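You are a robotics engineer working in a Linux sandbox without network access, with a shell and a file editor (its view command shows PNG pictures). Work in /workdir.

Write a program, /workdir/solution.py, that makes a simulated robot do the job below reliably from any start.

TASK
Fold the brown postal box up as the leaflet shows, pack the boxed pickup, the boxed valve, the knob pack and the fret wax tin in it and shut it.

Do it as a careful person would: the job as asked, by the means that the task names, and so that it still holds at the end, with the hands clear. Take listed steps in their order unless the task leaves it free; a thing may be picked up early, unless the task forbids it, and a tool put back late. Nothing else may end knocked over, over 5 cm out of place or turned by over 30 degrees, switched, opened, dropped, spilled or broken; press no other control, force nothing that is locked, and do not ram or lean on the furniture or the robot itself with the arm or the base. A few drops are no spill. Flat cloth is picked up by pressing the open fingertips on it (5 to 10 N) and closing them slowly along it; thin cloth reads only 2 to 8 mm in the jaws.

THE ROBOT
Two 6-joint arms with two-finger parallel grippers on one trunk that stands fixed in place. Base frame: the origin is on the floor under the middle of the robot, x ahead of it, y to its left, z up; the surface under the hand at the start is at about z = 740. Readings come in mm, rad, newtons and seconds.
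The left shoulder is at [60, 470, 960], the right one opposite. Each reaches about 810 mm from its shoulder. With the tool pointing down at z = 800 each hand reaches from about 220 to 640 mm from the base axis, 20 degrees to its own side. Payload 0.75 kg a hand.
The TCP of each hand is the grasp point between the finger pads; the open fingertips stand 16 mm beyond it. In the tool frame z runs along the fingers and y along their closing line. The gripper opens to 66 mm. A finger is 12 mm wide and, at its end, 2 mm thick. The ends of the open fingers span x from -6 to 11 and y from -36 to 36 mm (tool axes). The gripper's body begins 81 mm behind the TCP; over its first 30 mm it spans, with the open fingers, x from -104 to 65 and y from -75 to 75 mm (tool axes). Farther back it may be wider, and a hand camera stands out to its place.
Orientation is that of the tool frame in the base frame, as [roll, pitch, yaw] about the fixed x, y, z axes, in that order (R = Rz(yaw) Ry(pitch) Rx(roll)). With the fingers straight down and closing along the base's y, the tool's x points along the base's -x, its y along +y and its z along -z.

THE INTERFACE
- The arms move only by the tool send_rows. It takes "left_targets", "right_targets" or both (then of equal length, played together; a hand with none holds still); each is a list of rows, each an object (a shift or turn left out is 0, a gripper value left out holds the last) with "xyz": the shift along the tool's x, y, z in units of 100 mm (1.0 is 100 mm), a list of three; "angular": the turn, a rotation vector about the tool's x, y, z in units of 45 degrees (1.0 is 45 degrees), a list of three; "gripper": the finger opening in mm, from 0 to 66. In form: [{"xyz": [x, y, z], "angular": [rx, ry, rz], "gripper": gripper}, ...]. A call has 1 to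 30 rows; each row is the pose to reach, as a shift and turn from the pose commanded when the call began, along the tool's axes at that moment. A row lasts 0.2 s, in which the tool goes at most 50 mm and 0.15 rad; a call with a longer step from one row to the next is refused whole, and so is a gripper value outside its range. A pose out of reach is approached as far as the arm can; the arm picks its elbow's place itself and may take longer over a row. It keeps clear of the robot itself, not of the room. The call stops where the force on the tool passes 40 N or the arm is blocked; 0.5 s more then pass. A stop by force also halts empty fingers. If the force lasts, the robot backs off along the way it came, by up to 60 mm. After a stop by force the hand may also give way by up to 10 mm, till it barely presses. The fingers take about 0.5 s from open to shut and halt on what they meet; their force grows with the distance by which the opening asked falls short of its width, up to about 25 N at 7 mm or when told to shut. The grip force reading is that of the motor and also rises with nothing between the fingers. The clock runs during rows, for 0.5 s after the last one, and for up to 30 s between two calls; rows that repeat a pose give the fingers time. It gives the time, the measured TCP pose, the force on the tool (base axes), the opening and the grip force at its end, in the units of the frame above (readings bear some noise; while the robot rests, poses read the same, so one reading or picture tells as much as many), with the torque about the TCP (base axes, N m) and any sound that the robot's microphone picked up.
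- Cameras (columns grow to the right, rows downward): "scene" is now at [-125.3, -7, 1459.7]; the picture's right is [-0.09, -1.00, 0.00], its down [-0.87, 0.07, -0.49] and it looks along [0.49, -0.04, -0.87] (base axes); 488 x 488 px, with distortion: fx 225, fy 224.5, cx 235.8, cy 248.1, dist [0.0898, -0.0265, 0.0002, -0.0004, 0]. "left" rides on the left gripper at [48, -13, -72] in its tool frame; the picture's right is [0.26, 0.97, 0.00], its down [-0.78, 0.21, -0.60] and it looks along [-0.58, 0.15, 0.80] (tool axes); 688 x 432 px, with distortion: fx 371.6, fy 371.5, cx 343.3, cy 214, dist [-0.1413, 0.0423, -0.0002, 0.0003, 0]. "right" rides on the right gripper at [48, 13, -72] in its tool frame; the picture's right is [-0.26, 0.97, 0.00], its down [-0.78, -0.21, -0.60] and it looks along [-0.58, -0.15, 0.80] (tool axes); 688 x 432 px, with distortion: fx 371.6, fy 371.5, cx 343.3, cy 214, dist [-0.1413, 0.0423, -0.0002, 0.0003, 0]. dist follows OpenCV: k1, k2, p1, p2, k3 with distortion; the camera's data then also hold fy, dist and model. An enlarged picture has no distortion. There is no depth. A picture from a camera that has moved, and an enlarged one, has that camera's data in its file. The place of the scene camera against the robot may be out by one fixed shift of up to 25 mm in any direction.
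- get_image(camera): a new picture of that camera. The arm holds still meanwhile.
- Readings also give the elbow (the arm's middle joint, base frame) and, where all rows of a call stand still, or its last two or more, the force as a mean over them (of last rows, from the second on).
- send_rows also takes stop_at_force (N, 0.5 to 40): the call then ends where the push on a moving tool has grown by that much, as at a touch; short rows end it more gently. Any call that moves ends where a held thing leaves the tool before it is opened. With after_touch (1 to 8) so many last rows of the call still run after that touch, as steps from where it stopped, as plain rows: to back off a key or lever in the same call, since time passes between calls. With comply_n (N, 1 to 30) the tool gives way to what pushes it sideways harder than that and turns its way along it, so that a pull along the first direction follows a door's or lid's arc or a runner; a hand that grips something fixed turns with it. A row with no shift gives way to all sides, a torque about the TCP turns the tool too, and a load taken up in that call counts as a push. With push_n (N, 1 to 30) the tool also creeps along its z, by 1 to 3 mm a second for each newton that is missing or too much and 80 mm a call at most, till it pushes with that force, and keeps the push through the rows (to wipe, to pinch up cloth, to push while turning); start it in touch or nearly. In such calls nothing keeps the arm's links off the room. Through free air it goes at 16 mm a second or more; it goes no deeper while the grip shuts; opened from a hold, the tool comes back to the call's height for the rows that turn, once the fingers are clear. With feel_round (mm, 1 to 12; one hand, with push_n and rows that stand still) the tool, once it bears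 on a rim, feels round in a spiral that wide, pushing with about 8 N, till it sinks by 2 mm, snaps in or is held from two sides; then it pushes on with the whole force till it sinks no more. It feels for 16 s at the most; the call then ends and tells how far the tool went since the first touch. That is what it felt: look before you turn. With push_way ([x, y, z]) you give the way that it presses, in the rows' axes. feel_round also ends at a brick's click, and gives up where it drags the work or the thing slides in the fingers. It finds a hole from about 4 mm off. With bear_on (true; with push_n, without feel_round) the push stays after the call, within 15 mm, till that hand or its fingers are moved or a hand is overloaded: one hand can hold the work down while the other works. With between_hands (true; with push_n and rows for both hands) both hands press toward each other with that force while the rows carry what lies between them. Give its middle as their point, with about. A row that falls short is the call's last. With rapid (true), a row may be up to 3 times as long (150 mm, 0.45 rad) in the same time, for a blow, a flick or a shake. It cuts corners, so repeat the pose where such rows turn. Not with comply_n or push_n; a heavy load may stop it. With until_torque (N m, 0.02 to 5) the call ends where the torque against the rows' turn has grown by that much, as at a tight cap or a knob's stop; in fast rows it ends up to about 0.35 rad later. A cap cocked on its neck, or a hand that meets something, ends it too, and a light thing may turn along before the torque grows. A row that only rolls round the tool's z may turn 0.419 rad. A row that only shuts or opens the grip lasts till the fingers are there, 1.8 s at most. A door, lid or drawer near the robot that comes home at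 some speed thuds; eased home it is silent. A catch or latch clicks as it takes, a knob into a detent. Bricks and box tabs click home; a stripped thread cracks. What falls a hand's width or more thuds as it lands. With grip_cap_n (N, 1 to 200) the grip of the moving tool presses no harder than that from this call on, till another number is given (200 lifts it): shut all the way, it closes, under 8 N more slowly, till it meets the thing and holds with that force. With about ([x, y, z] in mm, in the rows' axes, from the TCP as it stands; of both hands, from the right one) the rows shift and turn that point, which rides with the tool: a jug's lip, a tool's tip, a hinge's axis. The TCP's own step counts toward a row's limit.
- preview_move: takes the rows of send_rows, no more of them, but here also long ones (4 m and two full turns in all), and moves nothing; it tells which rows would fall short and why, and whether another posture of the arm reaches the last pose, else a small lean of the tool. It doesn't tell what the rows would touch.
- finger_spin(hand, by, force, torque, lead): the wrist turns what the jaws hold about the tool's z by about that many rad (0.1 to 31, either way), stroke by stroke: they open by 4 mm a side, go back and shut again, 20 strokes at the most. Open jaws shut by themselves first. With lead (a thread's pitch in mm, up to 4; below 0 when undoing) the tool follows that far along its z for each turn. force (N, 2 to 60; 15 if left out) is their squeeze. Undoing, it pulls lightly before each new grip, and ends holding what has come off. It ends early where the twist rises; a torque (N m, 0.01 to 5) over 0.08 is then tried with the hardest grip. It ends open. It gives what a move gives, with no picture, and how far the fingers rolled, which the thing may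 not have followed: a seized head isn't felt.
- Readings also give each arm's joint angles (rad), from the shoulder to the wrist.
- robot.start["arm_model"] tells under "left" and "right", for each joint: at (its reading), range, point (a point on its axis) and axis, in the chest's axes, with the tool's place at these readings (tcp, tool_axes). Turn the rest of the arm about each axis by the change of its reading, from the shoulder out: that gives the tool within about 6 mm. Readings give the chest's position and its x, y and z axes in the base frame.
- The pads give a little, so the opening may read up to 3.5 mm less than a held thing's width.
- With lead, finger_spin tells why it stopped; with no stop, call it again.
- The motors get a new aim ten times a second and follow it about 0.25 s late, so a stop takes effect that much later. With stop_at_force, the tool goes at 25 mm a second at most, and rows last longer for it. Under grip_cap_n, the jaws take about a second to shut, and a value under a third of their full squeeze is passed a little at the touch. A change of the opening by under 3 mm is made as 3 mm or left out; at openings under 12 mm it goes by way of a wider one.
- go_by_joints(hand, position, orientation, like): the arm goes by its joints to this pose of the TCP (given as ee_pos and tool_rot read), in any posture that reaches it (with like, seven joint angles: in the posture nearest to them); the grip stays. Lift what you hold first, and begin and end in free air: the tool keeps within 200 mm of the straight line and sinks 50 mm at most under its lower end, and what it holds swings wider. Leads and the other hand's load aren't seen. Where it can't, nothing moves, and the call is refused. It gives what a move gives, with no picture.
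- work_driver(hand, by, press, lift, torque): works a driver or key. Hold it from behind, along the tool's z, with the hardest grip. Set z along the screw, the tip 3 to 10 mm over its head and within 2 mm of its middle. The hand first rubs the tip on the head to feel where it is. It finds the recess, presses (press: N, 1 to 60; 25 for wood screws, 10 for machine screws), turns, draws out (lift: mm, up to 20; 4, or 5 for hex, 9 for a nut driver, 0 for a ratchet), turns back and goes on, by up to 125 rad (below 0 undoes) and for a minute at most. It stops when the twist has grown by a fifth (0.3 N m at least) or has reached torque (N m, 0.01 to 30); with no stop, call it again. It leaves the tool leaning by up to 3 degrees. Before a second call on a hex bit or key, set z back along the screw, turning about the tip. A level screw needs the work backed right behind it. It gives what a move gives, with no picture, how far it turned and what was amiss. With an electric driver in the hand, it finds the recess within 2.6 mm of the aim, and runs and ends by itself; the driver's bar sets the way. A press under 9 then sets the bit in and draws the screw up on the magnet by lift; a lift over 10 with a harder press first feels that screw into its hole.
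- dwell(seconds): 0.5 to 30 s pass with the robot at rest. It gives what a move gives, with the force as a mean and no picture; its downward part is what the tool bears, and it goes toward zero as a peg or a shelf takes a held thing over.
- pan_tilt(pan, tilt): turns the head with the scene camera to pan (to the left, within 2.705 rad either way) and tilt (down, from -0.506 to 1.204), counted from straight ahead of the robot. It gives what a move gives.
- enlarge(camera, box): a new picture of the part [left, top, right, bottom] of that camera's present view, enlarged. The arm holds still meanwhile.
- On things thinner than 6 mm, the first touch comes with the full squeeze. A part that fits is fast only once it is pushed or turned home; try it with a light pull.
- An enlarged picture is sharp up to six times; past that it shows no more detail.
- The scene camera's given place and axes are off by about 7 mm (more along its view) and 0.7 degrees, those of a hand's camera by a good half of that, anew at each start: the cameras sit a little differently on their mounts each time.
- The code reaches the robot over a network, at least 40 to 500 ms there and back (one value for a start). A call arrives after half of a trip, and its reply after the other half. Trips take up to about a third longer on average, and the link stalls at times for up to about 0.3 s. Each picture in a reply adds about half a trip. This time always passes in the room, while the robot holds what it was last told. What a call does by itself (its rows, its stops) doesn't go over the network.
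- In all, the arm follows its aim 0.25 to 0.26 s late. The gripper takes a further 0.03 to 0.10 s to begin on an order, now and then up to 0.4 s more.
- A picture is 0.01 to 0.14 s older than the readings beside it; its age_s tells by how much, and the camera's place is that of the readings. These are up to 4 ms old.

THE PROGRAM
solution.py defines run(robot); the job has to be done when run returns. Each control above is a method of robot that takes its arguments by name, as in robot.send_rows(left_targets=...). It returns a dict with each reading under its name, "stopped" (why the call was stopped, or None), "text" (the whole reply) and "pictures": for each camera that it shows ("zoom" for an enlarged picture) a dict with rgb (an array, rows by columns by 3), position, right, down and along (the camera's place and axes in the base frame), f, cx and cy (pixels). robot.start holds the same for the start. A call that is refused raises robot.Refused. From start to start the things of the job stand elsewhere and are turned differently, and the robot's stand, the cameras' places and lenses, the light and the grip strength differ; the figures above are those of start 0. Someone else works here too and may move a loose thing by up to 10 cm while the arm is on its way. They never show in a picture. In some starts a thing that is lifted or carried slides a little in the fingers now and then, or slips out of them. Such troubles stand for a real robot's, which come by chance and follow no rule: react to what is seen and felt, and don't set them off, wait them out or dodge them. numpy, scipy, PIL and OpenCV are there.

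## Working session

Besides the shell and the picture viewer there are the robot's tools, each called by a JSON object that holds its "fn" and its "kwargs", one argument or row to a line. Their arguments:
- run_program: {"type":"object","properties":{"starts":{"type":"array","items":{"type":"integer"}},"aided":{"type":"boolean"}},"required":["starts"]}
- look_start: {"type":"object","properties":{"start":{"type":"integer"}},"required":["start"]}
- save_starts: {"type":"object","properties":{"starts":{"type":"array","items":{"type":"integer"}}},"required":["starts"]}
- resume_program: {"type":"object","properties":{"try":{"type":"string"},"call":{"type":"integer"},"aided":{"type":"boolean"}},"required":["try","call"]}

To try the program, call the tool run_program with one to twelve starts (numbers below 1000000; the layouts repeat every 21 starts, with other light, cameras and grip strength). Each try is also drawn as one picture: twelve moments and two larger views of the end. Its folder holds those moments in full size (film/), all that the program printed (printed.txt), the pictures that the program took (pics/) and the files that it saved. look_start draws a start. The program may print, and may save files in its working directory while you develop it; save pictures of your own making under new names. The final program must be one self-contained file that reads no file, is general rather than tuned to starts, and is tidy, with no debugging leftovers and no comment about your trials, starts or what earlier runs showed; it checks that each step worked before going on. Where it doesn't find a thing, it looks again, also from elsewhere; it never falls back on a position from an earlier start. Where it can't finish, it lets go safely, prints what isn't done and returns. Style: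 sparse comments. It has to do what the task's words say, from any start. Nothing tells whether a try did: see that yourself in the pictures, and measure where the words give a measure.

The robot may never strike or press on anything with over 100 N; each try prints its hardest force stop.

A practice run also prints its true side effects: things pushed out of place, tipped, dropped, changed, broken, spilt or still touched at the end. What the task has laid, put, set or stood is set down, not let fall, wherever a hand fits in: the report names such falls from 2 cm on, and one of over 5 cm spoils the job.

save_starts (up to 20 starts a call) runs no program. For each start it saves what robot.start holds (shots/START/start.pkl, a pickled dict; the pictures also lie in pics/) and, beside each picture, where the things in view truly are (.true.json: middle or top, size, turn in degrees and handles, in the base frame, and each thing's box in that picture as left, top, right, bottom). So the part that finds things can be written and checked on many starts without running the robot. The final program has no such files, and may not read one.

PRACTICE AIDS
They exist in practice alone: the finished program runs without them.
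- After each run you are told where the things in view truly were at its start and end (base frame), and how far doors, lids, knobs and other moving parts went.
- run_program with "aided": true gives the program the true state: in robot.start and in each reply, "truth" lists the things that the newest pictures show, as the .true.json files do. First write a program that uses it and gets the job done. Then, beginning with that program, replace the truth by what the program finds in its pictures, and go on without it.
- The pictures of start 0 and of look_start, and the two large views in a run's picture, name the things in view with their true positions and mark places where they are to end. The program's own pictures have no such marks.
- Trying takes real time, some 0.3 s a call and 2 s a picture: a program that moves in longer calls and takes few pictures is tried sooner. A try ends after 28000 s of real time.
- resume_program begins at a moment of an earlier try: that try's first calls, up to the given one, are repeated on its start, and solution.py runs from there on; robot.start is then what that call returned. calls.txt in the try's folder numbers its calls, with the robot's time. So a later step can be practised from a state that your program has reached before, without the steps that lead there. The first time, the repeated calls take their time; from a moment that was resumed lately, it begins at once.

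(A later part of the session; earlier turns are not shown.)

```bash
cd /workdir; cat src/p2_things.py src/p3_see.py
```

```text
# ---------------------------------------------------------------- things

CARD, FLUTE = 2.9, 7.6
RIM_STEP = 3.0
SIDE, EAR, FRONT, ROLL, BACK, LID, FLAP = 96.6, 78.2, 81.6, 134.4, 81.7, 134.7, 287.5


@dataclass
class Part:
    """A slab with a convex outline. It lies `way` from the point `crease` of the fold that joins it to `parent`."""
    outline: list
    thick: float = CARD
    parent: object = None
    crease: tuple = (0, 0)
    way: tuple = (0, 1)

    def __post_init__(self):
        flat = np.c_[self.outline, np.zeros(len(self.outline))]
        self.corners, self.middle = np.vstack([flat, flat + self.thick * UP]), flat.mean(0) + self.thick / 2 * UP
        rim = []
        for a, b in zip(flat, np.roll(flat, -1, 0)):
            length, along = np.linalg.norm(b - a), unit(b - a)
            out = np.cross(along, UP) * np.sign(np.cross(along, UP) @ (a - self.middle))
            rim += [(a + along * s + self.thick / 2 * UP, along, out) for s in np.arange(2.5, length - 2, RIM_STEP)]
        self.rim = np.array(rim).transpose(1, 0, 2)


def blank():
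    """The panels in box axes: X across, away from the robot, Y toward the lid, Z up."""
    def whole(*half):
        return list(half) + [(-x, y) for x, y in half[::-1]]

    parts = {
        'base': Part(whole((SIDE, -FRONT), (SIDE, BACK))),
        'front': Part(whole((98, -FRONT), (98, -ROLL)), CARD, 'base', (0, -FRONT), (0, -1)),
        'top': Part(whole((94.5, -ROLL), (94.2, -141.4)), CARD, 'front', (0, -ROLL), (0, -1)),
        'inner': Part(whole((94.2, -141.4), (91.7, -193.4), (72, -193.4), (70, -196.3), (38, -196.3), (36, -193.4)),
                      CARD, 'top', (0, -141.4), (0, -1)),
        'back': Part(whole((99.3, BACK), (99.3, LID)), CARD, 'base', (0, BACK)),
        'lid': Part(whole((92.4, LID), (92.4, FLAP)), CARD, 'back', (0, LID)),
        'flap': Part(whole((87, FLAP), (75, 332.1)), CARD, 'lid', (0, FLAP))}
    side = np.array([(SIDE, -EAR), (149.7, -EAR), (149.7, EAR), (SIDE, EAR)])
    ear = np.array([(99.3, EAR), (148, EAR), (148, 118), (137, 138.3), (99.3, 138.3)])
    wing = np.array([(92.4, 140.6), (100.3, 141.9), (109.6, 148.2), (118.9, 158.3), (127.9, 172.5), (136.6, 189.7),
                     (136.6, 263.2), (92.4, 280.4)])
    for sx in (-1, 1):
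        parts['side', sx] = Part(side * (sx, 1), CARD, 'base', (sx * SIDE, 0), (sx, 0))
        parts['wing', sx] = Part(wing * (sx, 1), CARD, 'lid', (sx * 91.8, 0), (sx, 0))
        for sy in (-1, 1):
            parts['ear', sx, sy] = Part(ear * (sx, sy), CARD, ('side', sx), (0, sy * EAR), (0, sy))
    return parts


@dataclass
class Thing:
    name: str
    parts: dict
    tints: tuple
    grounds: tuple
    xy: np.ndarray = (450.0, 0.0)
    yaw: float = 0.0
    angles: dict = field(default_factory=dict)

    def __post_init__(self):
        self.xy = np.array(self.xy, float)
        self.origin, self.R = np.r_[self.xy, TABLE], rot(self.yaw * UP)
        self.R[:, 0] *= np.sign(self.R[0, 0])

    def but(self, angles=None, **changes):
        return replace(self, angles={**self.angles, **(angles or {})}, **changes)

    def p(self, x, y, z):
        return self.origin + self.d(x, y, z)

    def d(self, x, y, z):
        return self.R @ np.array([x, y, z], float)

    def local(self, p):
        return (p - self.origin) @ self.R

    def placed(self):
        """For each part, the turn and shift from its flat place in the thing's axes to the base frame."""
        places = {None: (self.R, self.origin)}
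        for name, part in self.parts.items():
            (R, t), (u, v), crease = places[part.parent], part.way, np.r_[part.crease, CARD / 2]
            fold = rot(np.radians(self.angles.get(name, 0)) * np.array([v, -u, 0]))
            places[name] = R @ fold, t + R @ (crease - fold @ crease)
        return {name: places[name] for name in self.parts}

    def corners(self):
        return [self.parts[name].corners @ R.T + t for name, (R, t) in self.placed().items()]


class Item(Thing):
    @property
    def size(self):
        return np.ptp(self.parts['body'].corners, axis=0)

    @property
    def is_round(self):
        return len(self.parts['body'].outline) > 4


class Box(Thing):
    @property
    def hands(self):
        """The hand at the front wall's end and the hand at the lid's end."""
        return ('right', 'left') if np.cos(self.yaw) > 0 else ('left', 'right')

    def spot(self, panel, angles, x, y, z=CARD / 2):
        R, t = self.but(angles).placed()[panel]
        return R @ np.array([x, y, z], float) + t

    def carried(self, pose, other, turning):
        """The pose that is to the other box what this pose is to this one."""
        return pose.but(p=other.p(*self.local(pose.p)), R=other.R @ self.R.T @ pose.R if turning else pose.R)

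    def tool(self, spin, lean, tilt=0):
        """The hand's camera side bears `spin` from +Y toward +X; the wrist leans to it and tilts to the next quarter."""
        M = self.R @ rot([0, 0, -np.radians(spin)]) @ rot([0, np.radians(tilt), 0]) @ rot([-np.radians(lean), 0, 0])
        return tool_axes(-M[:, 2], M[:, 1])


def tool_axes(z, x):
    return np.column_stack([x, np.cross(z, x), z])


def block(length, width, height):
    return {'body': Part(np.array([(1, 1), (-1, 1), (-1, -1), (1, -1)]) * (length / 2, width / 2), height)}


def disc(width, height):
    return {'body': Part([(width / 2 * cosd(a), width / 2 * sind(a)) for a in range(0, 360, 15)], height)}


# ---------------------------------------------------------------- sight

MAT, BROWN, GREY, YELLOW, ORANGE, TEAL, WHITE, DARK, UNSEEN = range(9)
# Red and green less blue, as parts of the three colours' sum.
TINTS = np.array([(-0.145, -0.065), (0.155, 0.09), (0, 0.01), (0.4, 0.32), (0.42, 0.16), (-0.15, 0.025)], np.float32)
CELL = 2.0
GRID = np.stack(np.meshgrid(np.arange(100, 950, CELL), np.arange(-720, 720, CELL), [TABLE]), -1)[:, :, 0]
SCENE_ERRORS = np.repeat([20.0, 0.015], 3)


def corrected(camera, errors):
    return camera[0] + errors[:3], camera[1] @ rot(errors[3:]).T


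def sample(image, pixels, outside):
    index = np.moveaxis(pixels[..., ::-1], -1, 0)
    return map_coordinates(image, index, order=int(image.dtype == np.float32), cval=outside)


def cells(points):
    return (points[..., :2] - GRID[0, 0, :2]) / CELL


def cast(points, eye):
    """Where the lines of sight through these points meet the table."""
    return eye + (points - eye) * (eye[2] - TABLE) / np.maximum(eye[2] - points[..., 2:], 10)


def raster(solids):
    image = np.zeros(GRID.shape[:2], np.uint8)
    for points in solids:
        cv2.fillConvexPoly(image, cv2.convexHull((cells(points) * 16).astype(np.int32)), 1, shift=4)
    return image


def shadow(thing, eye):
    return raster([cast(corners, eye) for corners in thing.corners()])


class View:
    """A picture sorted into colours. A camera is its place and a matrix with the rows right, down and along."""

    def __init__(self, picture, q=None):
        self.picture, self.q, self.f = picture, q, picture['f']
        self.camera = self.given = np.array(picture['position']), np.array([picture[k] for k in ('right', 'down', 'along')])
        rgb = cv2.GaussianBlur(picture['rgb'].astype(np.float32), (0, 0), 0.8)
        light, self.shade = rgb.sum(-1), np.log(picture['rgb'].sum(-1, dtype=np.float32) + 30)
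        self.tint = (rgb[..., :2] - rgb[..., 2:]) / (light[..., None] + 30)
        blue = (self.tint[..., 0] < -0.09) & (self.tint[..., 1] < -0.03) & (light > 120)
        mat_light = 250
        if blue.sum() > 2000:
            self.tint -= 0.6 * (np.median(self.tint[blue], 0) - TINTS[MAT])
            mat_light = np.median(light[blue])
        self.labels = ((self.tint[..., None, :] - TINTS) ** 2).sum(-1).argmin(-1).astype(np.uint8)
        self.labels[(self.labels == GREY) & (light > 1.35 * mat_light)] = WHITE
        self.labels[light < 0.3 * mat_light] = DARK

    def project(self, points, camera):
        seen, lens = (points - camera[0]) @ camera[1].T, self.picture
        x, y = np.moveaxis(seen[..., :2] / np.maximum(seen[..., 2:], 1), -1, 0)
        k1, k2, p1, p2, k3 = lens.get('dist', np.zeros(5))
        r2 = np.minimum(x * x + y * y, 2.5)
        k = 1 + r2 * (k1 + r2 * (k2 + r2 * k3))
        x, y = x * k + 2 * p1 * x * y + p2 * (r2 + 2 * x * x), y * k + p1 * (r2 + 2 * y * y) + 2 * p2 * x * y
        pixels = np.stack([self.f * x + lens['cx'], lens.get('fy', self.f) * y + lens['cy']], -1)
        return np.where(seen[..., 2:] > 20, pixels, -1e3)

    def flat(self):
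        """The colours as a map of the table."""
        return sample(self.labels, self.project(GRID, self.camera), UNSEEN)

    def evidence(self, thing, doubtful=0.0):
        """A map with 1 for the thing's colour, -1 for the ground's and `doubtful` for what may hide either."""
        worth = np.full(UNSEEN + 1, doubtful, np.float32)
        worth[list(thing.grounds)], worth[thing.tints[0]], worth[UNSEEN] = -1, 1, 0
        return worth[self.flat()]


def search(view, thing, turns, within):
    """A score of up to 2, and the thing turned and moved to where its shape best covers its colour amid the ground's."""
    evidence, best = view.evidence(thing), (-np.inf, thing)
    for turn in turns:
        turned = thing.but(yaw=thing.yaw + np.radians(turn))
        inside = shadow(turned, view.camera[0])
        if not inside.any():
            continue
        around = cv2.dilate(inside, np.ones((15, 15), np.uint8)) - cv2.dilate(inside, np.ones((3, 3), np.uint8))
        x, y, w, h = cv2.boundingRect(inside + around)
        pattern = (inside / inside.sum() - around / around.sum())[y:y + h, x:x + w].astype(np.float32)
        corner = np.maximum(np.array([x, y]) - int(within / CELL), 0)
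        part = evidence[corner[1]:y + h + int(within / CELL), corner[0]:x + w + int(within / CELL)]
        _, score, _, at = cv2.minMaxLoc(cv2.matchTemplate(part, pattern, cv2.TM_CCORR))
        if score > best[0]:
            best = score, turned.but(xy=thing.xy + (corner + at - (x, y)) * CELL)
    return best


def outline(thing, eye):
    """Points of the thing's outline as seen from the eye: part, place on it, place, direction and outward normal."""
    found = []
    for index, (name, (R, t)) in enumerate(thing.placed().items()):
        part = thing.parts[name]
        (points, along, out), local_eye = part.rim, (eye - t) @ R
        sight = points - local_eye
        points = points - np.outer(np.sign(sight[:, 2] * (sight * out).sum(1)), UP * part.thick / 2)
        normal = unit(np.cross(points - local_eye, along))
        normal *= np.sign(((points - part.middle) * normal).sum(1, keepdims=True))
        found.append((np.full(len(points), index), points, points @ R.T + t, along @ R.T, normal @ R.T))
    found = [np.concatenate(column) for column in zip(*found)]
    bare = sample(shadow(thing, eye), cells(cast(found[2] + 3.5 * found[4], eye)), 1) == 0
    return [column[bare] for column in found]


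def edges(view, camera, thing, reach):
    """Pair outline points with colour edges up to `reach` pixels off; an edge is given as its plane of sight."""
    eye, axes = camera
    index, local, points, along, normal = outline(thing, eye)
    pixel = normal * np.linalg.norm(points - eye, axis=1, keepdims=True) / view.f
    offsets = np.arange(-reach - 4, reach + 4.1, 0.5)
    pixels = view.project(points[:, None] + pixel[:, None] * offsets[:, None], camera)
    labels = sample(view.labels, pixels, UNSEEN)
    tint = np.stack([sample(view.tint[..., i], pixels, 0) for i in (0, 1)], -1)
    change = np.maximum(((tint[:, 7:-9] - tint[:, 9:-7]) * unit(tint[:, :-16] - tint[:, 16:] + 1e-6)).sum(-1), 0)
    offsets = offsets[8:-8]
    fitting = np.isin(labels[:, :-16], thing.tints) & np.isin(labels[:, 16:], thing.grounds)
    merit = change * fitting / (1 + (offsets / reach) ** 2)
    near = np.clip(merit.argmax(1)[:, None] + np.arange(-4, 5), 0, len(offsets) - 1)
    weight = np.take_along_axis(change, near, 1) ** 2 + 1e-12
    seen = points + pixel * ((weight * offsets[near]).sum(1) / weight.sum(1))[:, None]
    good = merit.max(1) > 0.008
    return index[good], local[good], view.f * unit(np.cross(seen - eye, along))[good] @ axes.T


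def adjust(model, views, spread, reaches, x=None):
    """Fit x, where model(x) gives a thing and the views' cameras, to the edges. Gives x, its deviation and the misses."""
    def misses(x):
        thing, cameras = model(x)
        R, t = map(np.array, zip(*thing.placed().values()))
        sights = [(np.einsum('nij,nj->ni', R[index], local) + t[index] - eye) @ axes.T
                  for (index, local, _), (eye, axes) in zip(pairs, cameras)]
        return np.concatenate([(unit(sight) * pair[2]).sum(1) for sight, pair in zip(sights, pairs)])

    x = np.zeros(len(spread)) if x is None else x
    for reach in reaches:
        thing, cameras = model(x)
        pairs = [edges(view, camera, thing, reach) for view, camera in zip(views, cameras)]
        miss, scale = misses(x), max(0.6, reach / 5)
        J = np.stack([(misses(x + step) - miss) / step.sum() for step in np.diag(spread * 1e-3)], 1)
        step = np.zeros(len(x))
        for _ in range(8):
            weight = 1 / (1 + ((miss + J @ step) / scale) ** 2) ** 1.5 / scale ** 2 / 6
            H = J.T @ (J * weight[:, None]) + np.diag(spread ** -2.0)
            step = -np.linalg.solve(H, J.T @ (weight * miss) + x / spread ** 2)
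        x = x + step
    return x, np.sqrt(np.diag(np.linalg.inv(H))), np.abs(misses(x))


def fit(views, thing, creases=(), reaches=(12, 8, 5, 3, 3)):
    """The thing as seen with these creases free, and the deviation of its place."""
    def model(x):
        angles = {crease: thing.angles.get(crease, 0) + turn for crease, turn in zip(creases, x[3:])}
        return thing.but(angles, xy=thing.xy + x[:2], yaw=thing.yaw + x[2]), [view.camera for view in views]

    x, deviation, _ = adjust(model, views, np.r_[10, 10, 0.1, [6] * len(creases)], reaches)
    return model(x)[0], deviation[:2].max()


def best_angle(views, box, crease, angles):
    """The angle of a crease at which the box covers most card and least mat; in doubt, the one expected."""
    maps = [(view.evidence(box, -0.3), view.camera[0]) for view in views]

    def cover(angle):
        folded = box.but({crease: angle})
        covered = sum((evidence * shadow(folded, eye)).sum() for evidence, eye in maps)
        return covered - abs(angle - box.angles.get(crease, 0))

    return max([box.angles.get(crease, 0), *angles], key=cover)


def fluted_angle(views, box, crease):
    """The angle of a side, ear or wing at which the corrugation shows along its outer edge; None if at none."""
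    x, y, _ = box.parts[crease].corners.T
    ends, angles = y[abs(x) == abs(x).max()], range(-50, 120)
    along = np.arange(ends.min() + 3, ends.max() - 1, 0.5)
    edge = np.stack(np.broadcast_arrays(x[abs(x).argmax()], along, CARD / 2), -1)
    points = np.array([edge @ R.T + t for R, t in (box.but({crease: angle}).placed()[crease] for angle in angles)])
    shade = np.array([sample(view.shade, view.project(points, view.camera), 0) for view in views])
    ripple = np.clip(shade - gaussian_filter1d(shade, 8), -0.4, 0.4) @ np.exp(2j * np.pi * along / FLUTE)
    strength = np.linalg.norm(ripple, axis=0) / np.sqrt(len(along))
    return angles[strength.argmax()] if strength.max() > 0.85 else None


def calibrate(rig, box, scene, views):
    """Fit the errors of the scene camera and both arms to pictures of the flat blank; gives the blank and the fit's share."""
    def model(x):
        rig.scene_errors = x[3:9]
        for arm, errors in zip(rig.arms.values(), x[9:].reshape(2, -1)):
            arm.calibrate(errors)
        cameras = [rig.arms[hand].camera(view.given, view.q) for hand, view in used]
        return box.but(xy=box.xy + x[:2], yaw=box.yaw + x[2]), [corrected(scene.given, x[3:9])] + cameras

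    spread, x = np.r_[50, 50, 0.1, SCENE_ERRORS, ARM_ERRORS, ARM_ERRORS], None
    for count, reaches in ((1, (90, 70, 50, 35, 25)), (3, (50, 35, 25, 15, 10)), (None, (30, 20, 12, 8, 5, 4, 3))):
        used = [(hand, view) for hand in HANDS for view in views[hand][:count]]
        x, _, miss = adjust(model, [scene] + [view for _, view in used], spread, reaches, x)
    return model(x)[0], np.mean(miss < 1)
```

```bash
cd /workdir; cat src/p4_job.py
```

```text
# ---------------------------------------------------------------- the job

# Where the box lies for folding its sides and for all later steps: x, and y toward its front wall's hand.
SIDES_PLACE, TRAY_PLACE = (415.0, 28.0), (402.0, 32.0)
TRIES = 4
# Place in box axes, spin, lean and tilt, for a hand whose shoulder lies toward +Y.
CALIBRATION_POSES = [
    (-40, 60, 260, -90, -15, 15), (-130, 100, 220, -105, -10, 60), (-40, -90, 220, -120, -20, 40),
    (-90, 120, 100, -120, 10, -30), (0, -80, 130, 0, 30, 0), (-100, 250, 100, 0, 0, -20), (30, 270, 100, 45, -10, 10),
    (-40, 240, 130, 0, 20, 60), (30, 320, 80, -30, 50, 20), (-30, 320, 100, -90, -10, 50)]
# Corners of the gripper's rail and of the brackets on it, in tool axes.
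HULL = np.array([(x, y, z) for xs, ys, zs in (((-28, 28), (-77, 77), (-81, -125)), ((-111,), (-22, 22), (-94, -150)),
                                              ((66,), (-24, 24), (-68, -95))) for x in xs for y in ys for z in zs], float)
GRASP_LEAN = 22
ALL_ROUND = range(0, 360, 30)
SPRUNG = {'front': 34, 'top': 10, 'inner': 60}
TRAY = {'front': 90, 'top': 90, 'inner': 90, **{('side', sx): 90 for sx in (-1, 1)},
        **{('ear', sx, sy): 90 for sx in (-1, 1) for sy in (-1, 1)}}


def goods():
    return [Item(name, parts, tints, (MAT, BROWN)) for name, parts, tints in (
        ('boxed pickup', block(90, 36, 24), (TEAL,)), ('boxed valve', block(75, 28, 26), (ORANGE,)),
        ('knob pack', block(60, 42, 22), (WHITE, GREY)), ('fret wax tin', disc(48, 21), (YELLOW,)))]


def one_finger(p, R, side, gap):
    """The inner edge of the tip of the open finger that lies toward `side` is at p."""
    return Pose(p, R, gap, (np.clip(2 - 30 * R[2, 0], -4, 8), np.sign(R[:, 1] @ side) * gap / 2, 16))


def shut_tip(p, R):
    return Pose(p, R, 0, (2, -2 * np.sign(R[2, 1]), 16))


def pinch(p, R, gap):
    return Pose(p, R, gap, (2, 0, 9))


def grasp(xy, bearing, lean, side, gap):
    """The wrist leans toward `bearing` and the fingers close across it."""
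    toward = np.array([cosd(bearing), sind(bearing), 0])
    R = tool_axes(-UP * cosd(lean) - toward * sind(lean), side * (toward * cosd(lean) - UP * sind(lean)))
    return Pose(np.r_[xy, TABLE + 9], R, gap, (2, 0, 16))


def bearing_of(v):
    return np.degrees(np.arctan2(v[1], v[0]))


def distances(blocked):
    return cv2.distanceTransform((blocked == 0).astype(np.uint8), cv2.DIST_L2, 5) * np.float32(CELL)


class Bench(Rig):
    """Looking, and the moves that all steps share."""

    def __init__(self, robot):
        super().__init__(robot)
        self.box = Box('postal box', blank(), (BROWN,), (MAT, WHITE))
        self.items = {item.name: item for item in goods()}
        self.packed, self.locked, self.pinned, self.place = [], (), None, SIDES_PLACE
        self.mat = self.headroom = None

    def above(self, pose, height):
        if self.box.angles.get('back', 0) > 20:
            height = max(height, np.vstack(self.box.corners())[:, 2].max() + 25 - TABLE)
        return pose.slack(max(0, TABLE + height - pose.p[2]) * UP)

    def rise(self, hand, height):
        pose = self.pose(hand)
        if self.pinned and self.pinned[0] == hand:
            self.pinned = None
        return ([pose.slack(), pose.slack(4 * UP)] if pose.push.any() else []) + [self.above(pose, height)]

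    def strain(self, hand, pose):
        """How awkward a pose is: joints near their ends, the gripper near the robot's stand, the leaflet or a wall."""
        q, miss = self.arms[hand].posture(pose)
        hull = pose.tcp + HULL @ pose.R.T
        stand = np.maximum(hull[:, 0] - 182, hull[:, 2] - 833).min()
        excess = (100 * (q[1] - 1.08), 100 * (0.55 - q[2]), 40 * (abs(q[5]) - 2.5), 40 * (0.35 - abs(q[4])), 30 - stand,
                  (25 - sample(self.headroom, cells(hull), 0).min()) / 3)
        return 10 * miss + np.maximum(excess, 0).sum() + abs(q[5]) / 2

    def easiest(self, hand, poses):
        return min(((self.strain(hand, pose), pose) for pose in poses), key=lambda way: way[0])

    def reach(self, hand, pose, height=100):
        """Go up, across and down."""
        self.move({hand: self.rise(hand, height) + [self.above(pose, height)]})
        self.move({hand: pose})

    def swing(self, hand, pose, height=120):
        self.move({hand: self.rise(hand, height)})
        self.transit({hand: pose}, hold=1)

    def is_aside(self, hand):
        return abs(self.pose(hand).p[1]) > 400 and self.pose(hand).p[2] > TABLE + 200

    def aside(self, *hands):
        for hand in hands or HANDS:
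            if not self.is_aside(hand):
                self.swing(hand, self.aside_pose(hand))

    @staticmethod
    def aside_pose(hand):
        return Pose((330, 430 if hand == 'left' else -430, TABLE + 240), DOWN, 66)

    def park(self, hand):
        end = 1 if hand == self.box.hands[1] else -1
        place = self.work_place()
        pose = self.above(Pose(place.p(0, end * 210, 0), place.tool(-90, 0, end * 15), self.pose(hand).grip), 130)
        if self.is_aside(hand):
            self.transit({hand: pose})
        elif np.linalg.norm(self.pose(hand).tcp - pose.tcp) > 30:
            self.reach(hand, pose)

    def withdraw(self):
        """Let go and back away along the fingers."""
        for hand in HANDS:
            pose = self.pose(hand).slack()
            if pose.p[2] < TABLE + 230:
                loose = pose.but(grip=min(66, self.opening(hand) + 40) if self.opening(hand) > 0.7 else 0)
                away = loose.but(-50 * pose.R[:, 2])
                self.move({hand: [pose, loose, loose, loose, away, self.above(away, 130)]}, step=15, grip_cap_n=200)
        self.pinned = None

    def survey(self):
        """A picture of the whole table with the arms out of the way."""
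        self.aside()
        return self.overlook(np.array([(x, y, TABLE) for x in (240, 740) for y in (-590, 540)]))

    def see_box(self, expected=None, doubts=None, hand=None):
        """Find the box again and measure creases: `expected` has their new angles, `doubts` angles that they may have."""
        box = self.box.but(expected)
        shapes = [box] + [box.but({crease: angle}) for crease in doubts or () for angle in doubts[crease]]
        corners = np.vstack([corners for shape in shapes for corners in shape.corners()])
        views = [self.overlook(np.vstack([corners - (60, 60, 0), corners + (60, 60, 0)]))]
        if not self.pinned and not doubts:
            near, far = search(views[0], box, (-3, 0, 3), 10), search(views[0], box, range(-80, 81, 4), 150)
            box = far[1] if far[0] > near[0] + 0.15 else box
        if hand:
            views.append(self.look(hand))
        for crease, angles in (doubts or {}).items():
            box = box.but({crease: best_angle(views, box, crease, angles)})
        seen, deviation = fit(views, box, [crease for crease in box.angles if crease not in self.locked])
        if deviation > 3:
            raise Failed('the box is not seen well')
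        self.box = box.but({crease: seen.angles[crease] for crease in (*(expected or ()), *(doubts or ()))},
                           xy=seen.xy, yaw=seen.yaw)
        for crease in doubts or ():
            angle = fluted_angle(views, self.box, crease) if isinstance(crease, tuple) else None
            if angle is not None:
                self.box = self.box.but({crease: angle})
        return self.box

    def inspect(self, hand, doubts, y=None):
        """Measure the creases from above with a hand's camera."""
        end = 1 if hand == self.box.hands[1] else -1
        self.reach(hand, Pose(self.box.p(0, end * 85 if y is None else y, 170), self.box.tool(90 - 90 * end, 0), 0))
        return self.see_box(doubts=doubts, hand=hand).angles

    def pin(self, hand, x, y, z=3, tilt=None, force=10):
        """Hold the box down with shut fingers."""
        if self.pinned == (hand, x, y):
            return
        for other in sorted(HANDS, key=lambda h: self.pose(h).push.any()):
            self.park(other)
        for _ in range(TRIES):
            self.square_up()
            box = self.box
            pose = shut_tip(box.p(x, y, z), box.tool(-90, 0, tilt or (43 if hand == box.hands[1] else -40)))
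            self.reach(hand, pose.but(10 * UP - 15 * pose.R[:, 2]))
            if np.linalg.norm(self.see_box().p(x, y, z) - pose.p) < 6:
                self.move({hand: pose.but(8 * UP)}, step=10)
                self.move({hand: [pose, pose.but(push=-force * UP)]}, step=3, hold=1)
                if np.linalg.norm(self.see_box().p(x, y, z) - pose.p) < 10:
                    self.pinned = hand, x, y
                    return
            self.park(hand)
        raise Failed('the box does not keep its place')

    def work_place(self):
        x, y = self.place
        return self.box.but(xy=(x, -y * np.sign(np.cos(self.box.yaw))), yaw=np.pi * round(self.box.yaw / np.pi))

    def misplacement(self):
        goal = self.work_place()
        return max(np.linalg.norm(self.box.p(0, y, 0) - goal.p(0, y, 0)) for y in (-FRONT, BACK))

    def square_up(self):
        """Bring the box to where both hands can work on it."""
        for _ in range(TRIES):
            self.see_box()
            if self.misplacement() < (20 if self.locked else 10 if self.place == SIDES_PLACE else 14):
                return
            self.clear_way()
            self.drag()
        raise Failed('the box does not come to the working place')

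    def holds(self):
        """Poses to move the box by: a pinch on the finished front wall, or else a fingertip of each hand on the card."""
        box, goal = self.box, self.work_place()
        front, back = box.hands
        if self.locked:
            return {front: self.easiest(front, [Pose(box.p(x, -EAR, 36), box.tool(-90, lean, -10), 0, (2, 0, 16))
                                                for x in (0, -45) for lean in (0, 20)])[1]}
        holds = {}
        for hand, tilt, rows in ((front, -30, (-20,)), (back, 30, (210, 160))):
            holds[hand] = self.easiest(hand, [
                shut_tip(box.p(np.clip(goal.xy[0] - box.p(0, y, 0)[0], -60, 60), y, 3), goal.tool(-90, lean, tilt))
                for y in rows for lean in (0, 20)])[1].but(push=-9 * UP)
        return holds

    def drag(self):
        holds, before = self.holds(), self.box
        loose = {hand: pose.slack(10 * UP) if pose.push.any() else pose.but(grip=44) for hand, pose in holds.items()}
        self.transit({hand: self.above(pose, 100) for hand, pose in loose.items()})
        if np.linalg.norm(self.see_box().xy - before.xy) < 10:
            self.move(loose, step=15)
            self.move({hand: [pose.slack(), pose] for hand, pose in holds.items()}, step=3, hold=4)
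            for _ in range(3):
                box, goal = self.box, self.work_place()
                stages = [box.but(xy=box.xy + (goal.xy - box.xy) * t, yaw=box.yaw + (goal.yaw - box.yaw) * t)
                          for t in np.linspace(0.2, 1, 5)]
                ways = {hand: [box.carried(self.pose(hand), stage, self.locked) for stage in stages] for hand in holds}
                for hand, way in ways.items():
                    pull = -0.4 * holds[hand].push[2] * unit(way[-1].p - self.pose(hand).p)
                    ways[hand] = [pose.but(push=holds[hand].push + pull) for pose in way]
                self.move(ways, step=8, hold=1)
                self.box = goal
                self.see_box()
                if not 5 < self.misplacement() < 45:
                    break
            self.move({hand: self.pose(hand).slack(grip=loose[hand].grip) for hand in holds}, hold=2)
            self.move({hand: self.pose(hand).but(8 * UP) for hand in holds}, step=4)
        self.move({hand: self.rise(hand, 100) for hand in holds})
        for hand in HANDS:
            self.park(hand)

    def prepare(self):
        self.call('pan_tilt', pan=0, tilt=0.9)
        for hand in HANDS:
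            self.arms[hand].calibrate(np.zeros(len(ARM_ERRORS)))
            self.anchor(hand, self.aside_pose(hand).p, DOWN)
            self.settle(hand)
        self.scene, self.scene_errors = View(self.call('get_image', camera='scene')['pictures']['scene']), np.zeros(6)
        score, self.box = search(self.survey(), self.box.but(xy=(450, 0)), range(0, 360, 4), 400)
        if score < 0.9:
            raise Failed('the flat box is not seen')
        before, views = self.see_box(), {hand: [] for hand in HANDS}
        for hand, yaw in zip(HANDS, (0, np.pi)):
            frame = self.box.but(xy=(SIDES_PLACE[0], 0), yaw=yaw)
            for pose in CALIBRATION_POSES:
                self.transit({hand: Pose(frame.p(*pose[:3]), frame.tool(*pose[3:]), 66)}, hold=2)
                views[hand].append(self.look(hand))
            self.transit({hand: self.aside_pose(hand)})
        if np.linalg.norm(self.see_box().p(0, 200, 0) - before.p(0, 200, 0)) > 4:
            raise Failed('the box was moved during the calibration')
        self.box, share = calibrate(self, self.box, self.overlook(np.vstack(self.box.corners())), views)
        if share < 0.8:
            raise Failed('the pictures of the flat box do not agree')
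        off_mat = (self.survey().flat() != MAT).astype(np.uint8)
        off_mat[(GRID[..., 0] < 600) & (abs(GRID[..., 1]) < 500)] = 0
        self.headroom = distances(cv2.morphologyEx(off_mat, cv2.MORPH_OPEN, np.ones((40, 40), np.uint8)))


class Packer(Bench):
    """Finding, moving and packing the four things."""

    def find(self, view, name, within=900):
        item = self.items[name]
        score, item = search(view, item, (0,) if item.is_round else range(0, 180, 10), within)
        score, item = search(view, item, (0,) if item.is_round else (-5, 0, 5), 30)
        if score < 0.9:
            return None
        item = fit([view], item, reaches=(6, 4, 3))[0]
        self.items[name] = item.but(yaw=0) if item.is_round else item
        return self.items[name]

    def find_anywhere(self, name):
        view = self.survey()
        self.mat = view.flat() == MAT
        if self.find(view, name):
            return self.items[name]
        for hand, way in zip(HANDS, (1, -1)):
            for y in (400, 220, 20):
                self.swing(hand, grasp((360, way * y), 180, 0, 1, 66).but(230 * UP))
                if self.find(self.look(hand), name):
                    return self.items[name]
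            self.aside(hand)
        raise Failed(f'the {name} is not seen')

    def plan_carry(self, hand, item, xy, bearings):
        """The strain, the grasp and the pose that sets the thing down, for the easiest way to carry it."""
        others = distances(raster([other.corners()[0] for other in self.items.values() if other.name != item.name]))
        ways = []
        for side in (1, -1):
            end_strain, end = self.easiest(hand, [grasp(xy, bearing, GRASP_LEAN, side, 0) for bearing in bearings])
            for turn in range(0, 360, 30 if item.is_round else 180):
                start = grasp(item.xy, np.degrees(item.yaw) + turn, GRASP_LEAN, side, min(66, item.size[1] + 20))
                room = sample(others, cells(start.p + np.outer((-1, 1), start.R[:, 1]) * (start.grip / 2 + 4)), 0).min()
                strain = self.strain(hand, start) + self.strain(hand, self.hover(start)) / 2 + end_strain
                ways.append((strain + max(0, 14 - room) / 2, start, end))
        return min(ways, key=lambda way: way[0])

    @staticmethod
    def hover(pose):
        return pose.but(pose.R @ (20, 0, -60) + 40 * UP, grip=66)

    def nearer_hand(self, p):
        return 'left' if p[1] > 0 else 'right'

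    def aim_at(self, hand, name, pose):
        """Look at a thing from over `pose`; true if it lies where it was thought to."""
        before = self.items[name]
        self.swing(hand, self.hover(pose))
        item = self.find(self.look(hand), name, 130)
        return item is not None and np.linalg.norm(item.xy - before.xy) < 25

    def slide(self, hand, name, xy):
        """Draw a thing toward a place with a fingertip."""
        _, pose = self.easiest(hand, [grasp(self.items[name].xy, bearing, lean, side, 0)
                                      for bearing in ALL_ROUND for lean in (10, 36) for side in (1, -1)])
        if self.aim_at(hand, name, pose):
            item = self.items[name]
            pose = pose.but(p=item.p(0, 0, item.size[2] + 2))
            pressed = pose.but(push=-5 * UP)
            self.move({hand: pose.but(15 * UP)})
            self.move({hand: [pose, pressed, pressed.but(p=np.r_[xy, pose.p[2]])]}, step=6, hold=1)

    def carry(self, hand, name, goal, height):
        """Take a thing to the place that goal() gives, with one of its bearings."""
        if not self.aim_at(hand, name, self.plan_carry(hand, self.items[name], *goal())[1]):
            return
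        strain, start, end = self.plan_carry(hand, self.items[name], *goal())
        if strain > 25 or np.linalg.norm(turn_between(self.pose(hand).R, start.R)) > 0.7:
            return
        self.move({hand: start.but(-40 * start.R[:, 2])})
        self.move({hand: start}, step=10)
        start = start.but(grip=0)
        self.move({hand: start}, hold=4)
        self.inhand(hand, name)
        if not 15 < self.opening(hand) < self.items[name].size[1] + 4:
            self.let_go(hand)
            return
        try:
            self.move({hand: start.but(8 * UP)}, step=4)
            for _ in range(TRIES):
                self.bring(hand, end, height)
                self.see_box()
                end = end.but(p=np.r_[goal()[0], end.p[2]])
                if self.lower(hand, end, height):
                    break
            else:
                raise Failed(f'the {name} finds no room')
        except Failed:
            if self.opening(hand) > 15:
                self.bring(hand, start, height)
                self.lower(hand, start, height)
                self.let_go(hand)
            raise
        self.let_go(hand)
        self.items[name] = self.items[name].but(xy=end.p[:2])

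    def bring(self, hand, pose, height):
        self.move({hand: self.above(self.pose(hand), height)})
        self.transit({hand: self.above(pose, height)})
        if self.opening(hand) < 15:
            raise Failed('the thing is not in the fingers')

    def lower(self, hand, pose, height):
        """True if the held thing has got all the way down."""
        self.move({hand: self.above(pose, height)})
        self.move({hand: [pose.but(25 * UP), pose.but(2 * UP)]}, step=8, hold=1)
        return self.tip(hand)[2] < pose.p[2] + 16

    def let_go(self, hand):
        pose = self.pose(hand).but(grip=self.opening(hand) + 6)
        self.move({hand: pose}, hold=2)
        self.move({hand: [pose.but(-25 * pose.R[:, 2]), pose.but(50 * UP - 25 * pose.R[:, 2])]}, step=12)

    def needed_room(self):
        """The part of the table that the box and the hands that fold it take up."""
        goal = self.work_place()
        flat = [np.vstack(replace(box, angles={}).corners()) for box in (self.box, goal)]
        strip = np.array([goal.p(x, y, 0) for x in (-25, 35) for y in (-275, 400)])
        return distances(raster([np.vstack(flat), strip])) < 25

    def parking(self, hand, item):
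        shoulder = self.arms[hand].true.points[1, :2]
        own = distances(shadow(item, self.scene.camera[0])) < 12
        free = (self.mat | own | (raster(self.box.corners()) > 0)).astype(np.uint8)
        free = cv2.morphologyEx(free, cv2.MORPH_CLOSE, np.ones((5, 5), np.uint8))
        radius, reach = np.hypot(*item.size[:2]) / 2, np.linalg.norm(GRID[..., :2] - shoulder, axis=-1)
        lack = (np.maximum(radius + 10 - distances(self.needed_room()), 0) + np.maximum(52 - distances(free == 0), 0)
                + np.maximum(abs(reach - 430) - 120, 0))
        return GRID[..., :2].reshape(-1, 2)[np.argmin(30 * lack + np.linalg.norm(GRID[..., :2] - item.xy, axis=-1))]

    def set_aside(self, name):
        """Move a thing to a free place within easy reach."""
        item = self.items[name]
        hand = self.nearer_hand(item.xy)
        xy = self.parking(hand, item)
        if self.plan_carry(hand, item, xy, ALL_ROUND)[0] > 20:
            self.slide(hand, name, xy)
        else:
            self.carry(hand, name, lambda: (xy, ALL_ROUND), 100 if self.box.angles else 57)

    def clear_way(self):
        names = [name for name in self.items if name not in self.packed]
        for _ in range(4 * TRIES):
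            view = self.survey()
            self.mat = view.flat() == MAT
            self.see_box()
            items, room = [self.find(view, name) or self.find_anywhere(name) for name in names], self.needed_room()
            in_the_way = [item for item in items if (raster(item.corners()) & room).any()]
            if not in_the_way:
                return
            self.set_aside(in_the_way[0].name)
        raise Failed('things are still in the way')

    def place_in_box(self, name):
        """Where a thing goes: the lid's hand, which has farther to reach, fills the nearer part."""
        places = {'right': ((48, 10), (4, 20), (-44, 35), (-43, -27)), 'left': ((-48, 10), (-4, 10), (44, -22), (43, 42))}
        return self.box.p(*places[self.box.hands[0]][list(self.items).index(name)], 0)[:2]

    def is_inside(self, item):
        x, y, _ = self.box.local(item.corners()[0]).T
        return abs(x).max() < 86 and y.min() > -62 and y.max() < 80

    def pack(self, name):
        for _ in range(2 * TRIES):
            item = self.find_anywhere(name)
            hand = self.nearer_hand(item.xy)

            def goal():
                return self.place_in_box(name), [bearing_of(self.box.d(0, 1 if hand == self.box.hands[1] else -1, 0))]

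            self.see_box()
            if self.is_inside(item):
                self.packed.append(name)
                return
            if self.misplacement() > 30:
                self.square_up()
            elif self.plan_carry(hand, item, *goal())[0] > 20:
                self.set_aside(name)
            else:
                self.carry(hand, name, goal, 100)
        raise Failed(f'the {name} is not in the box')
```

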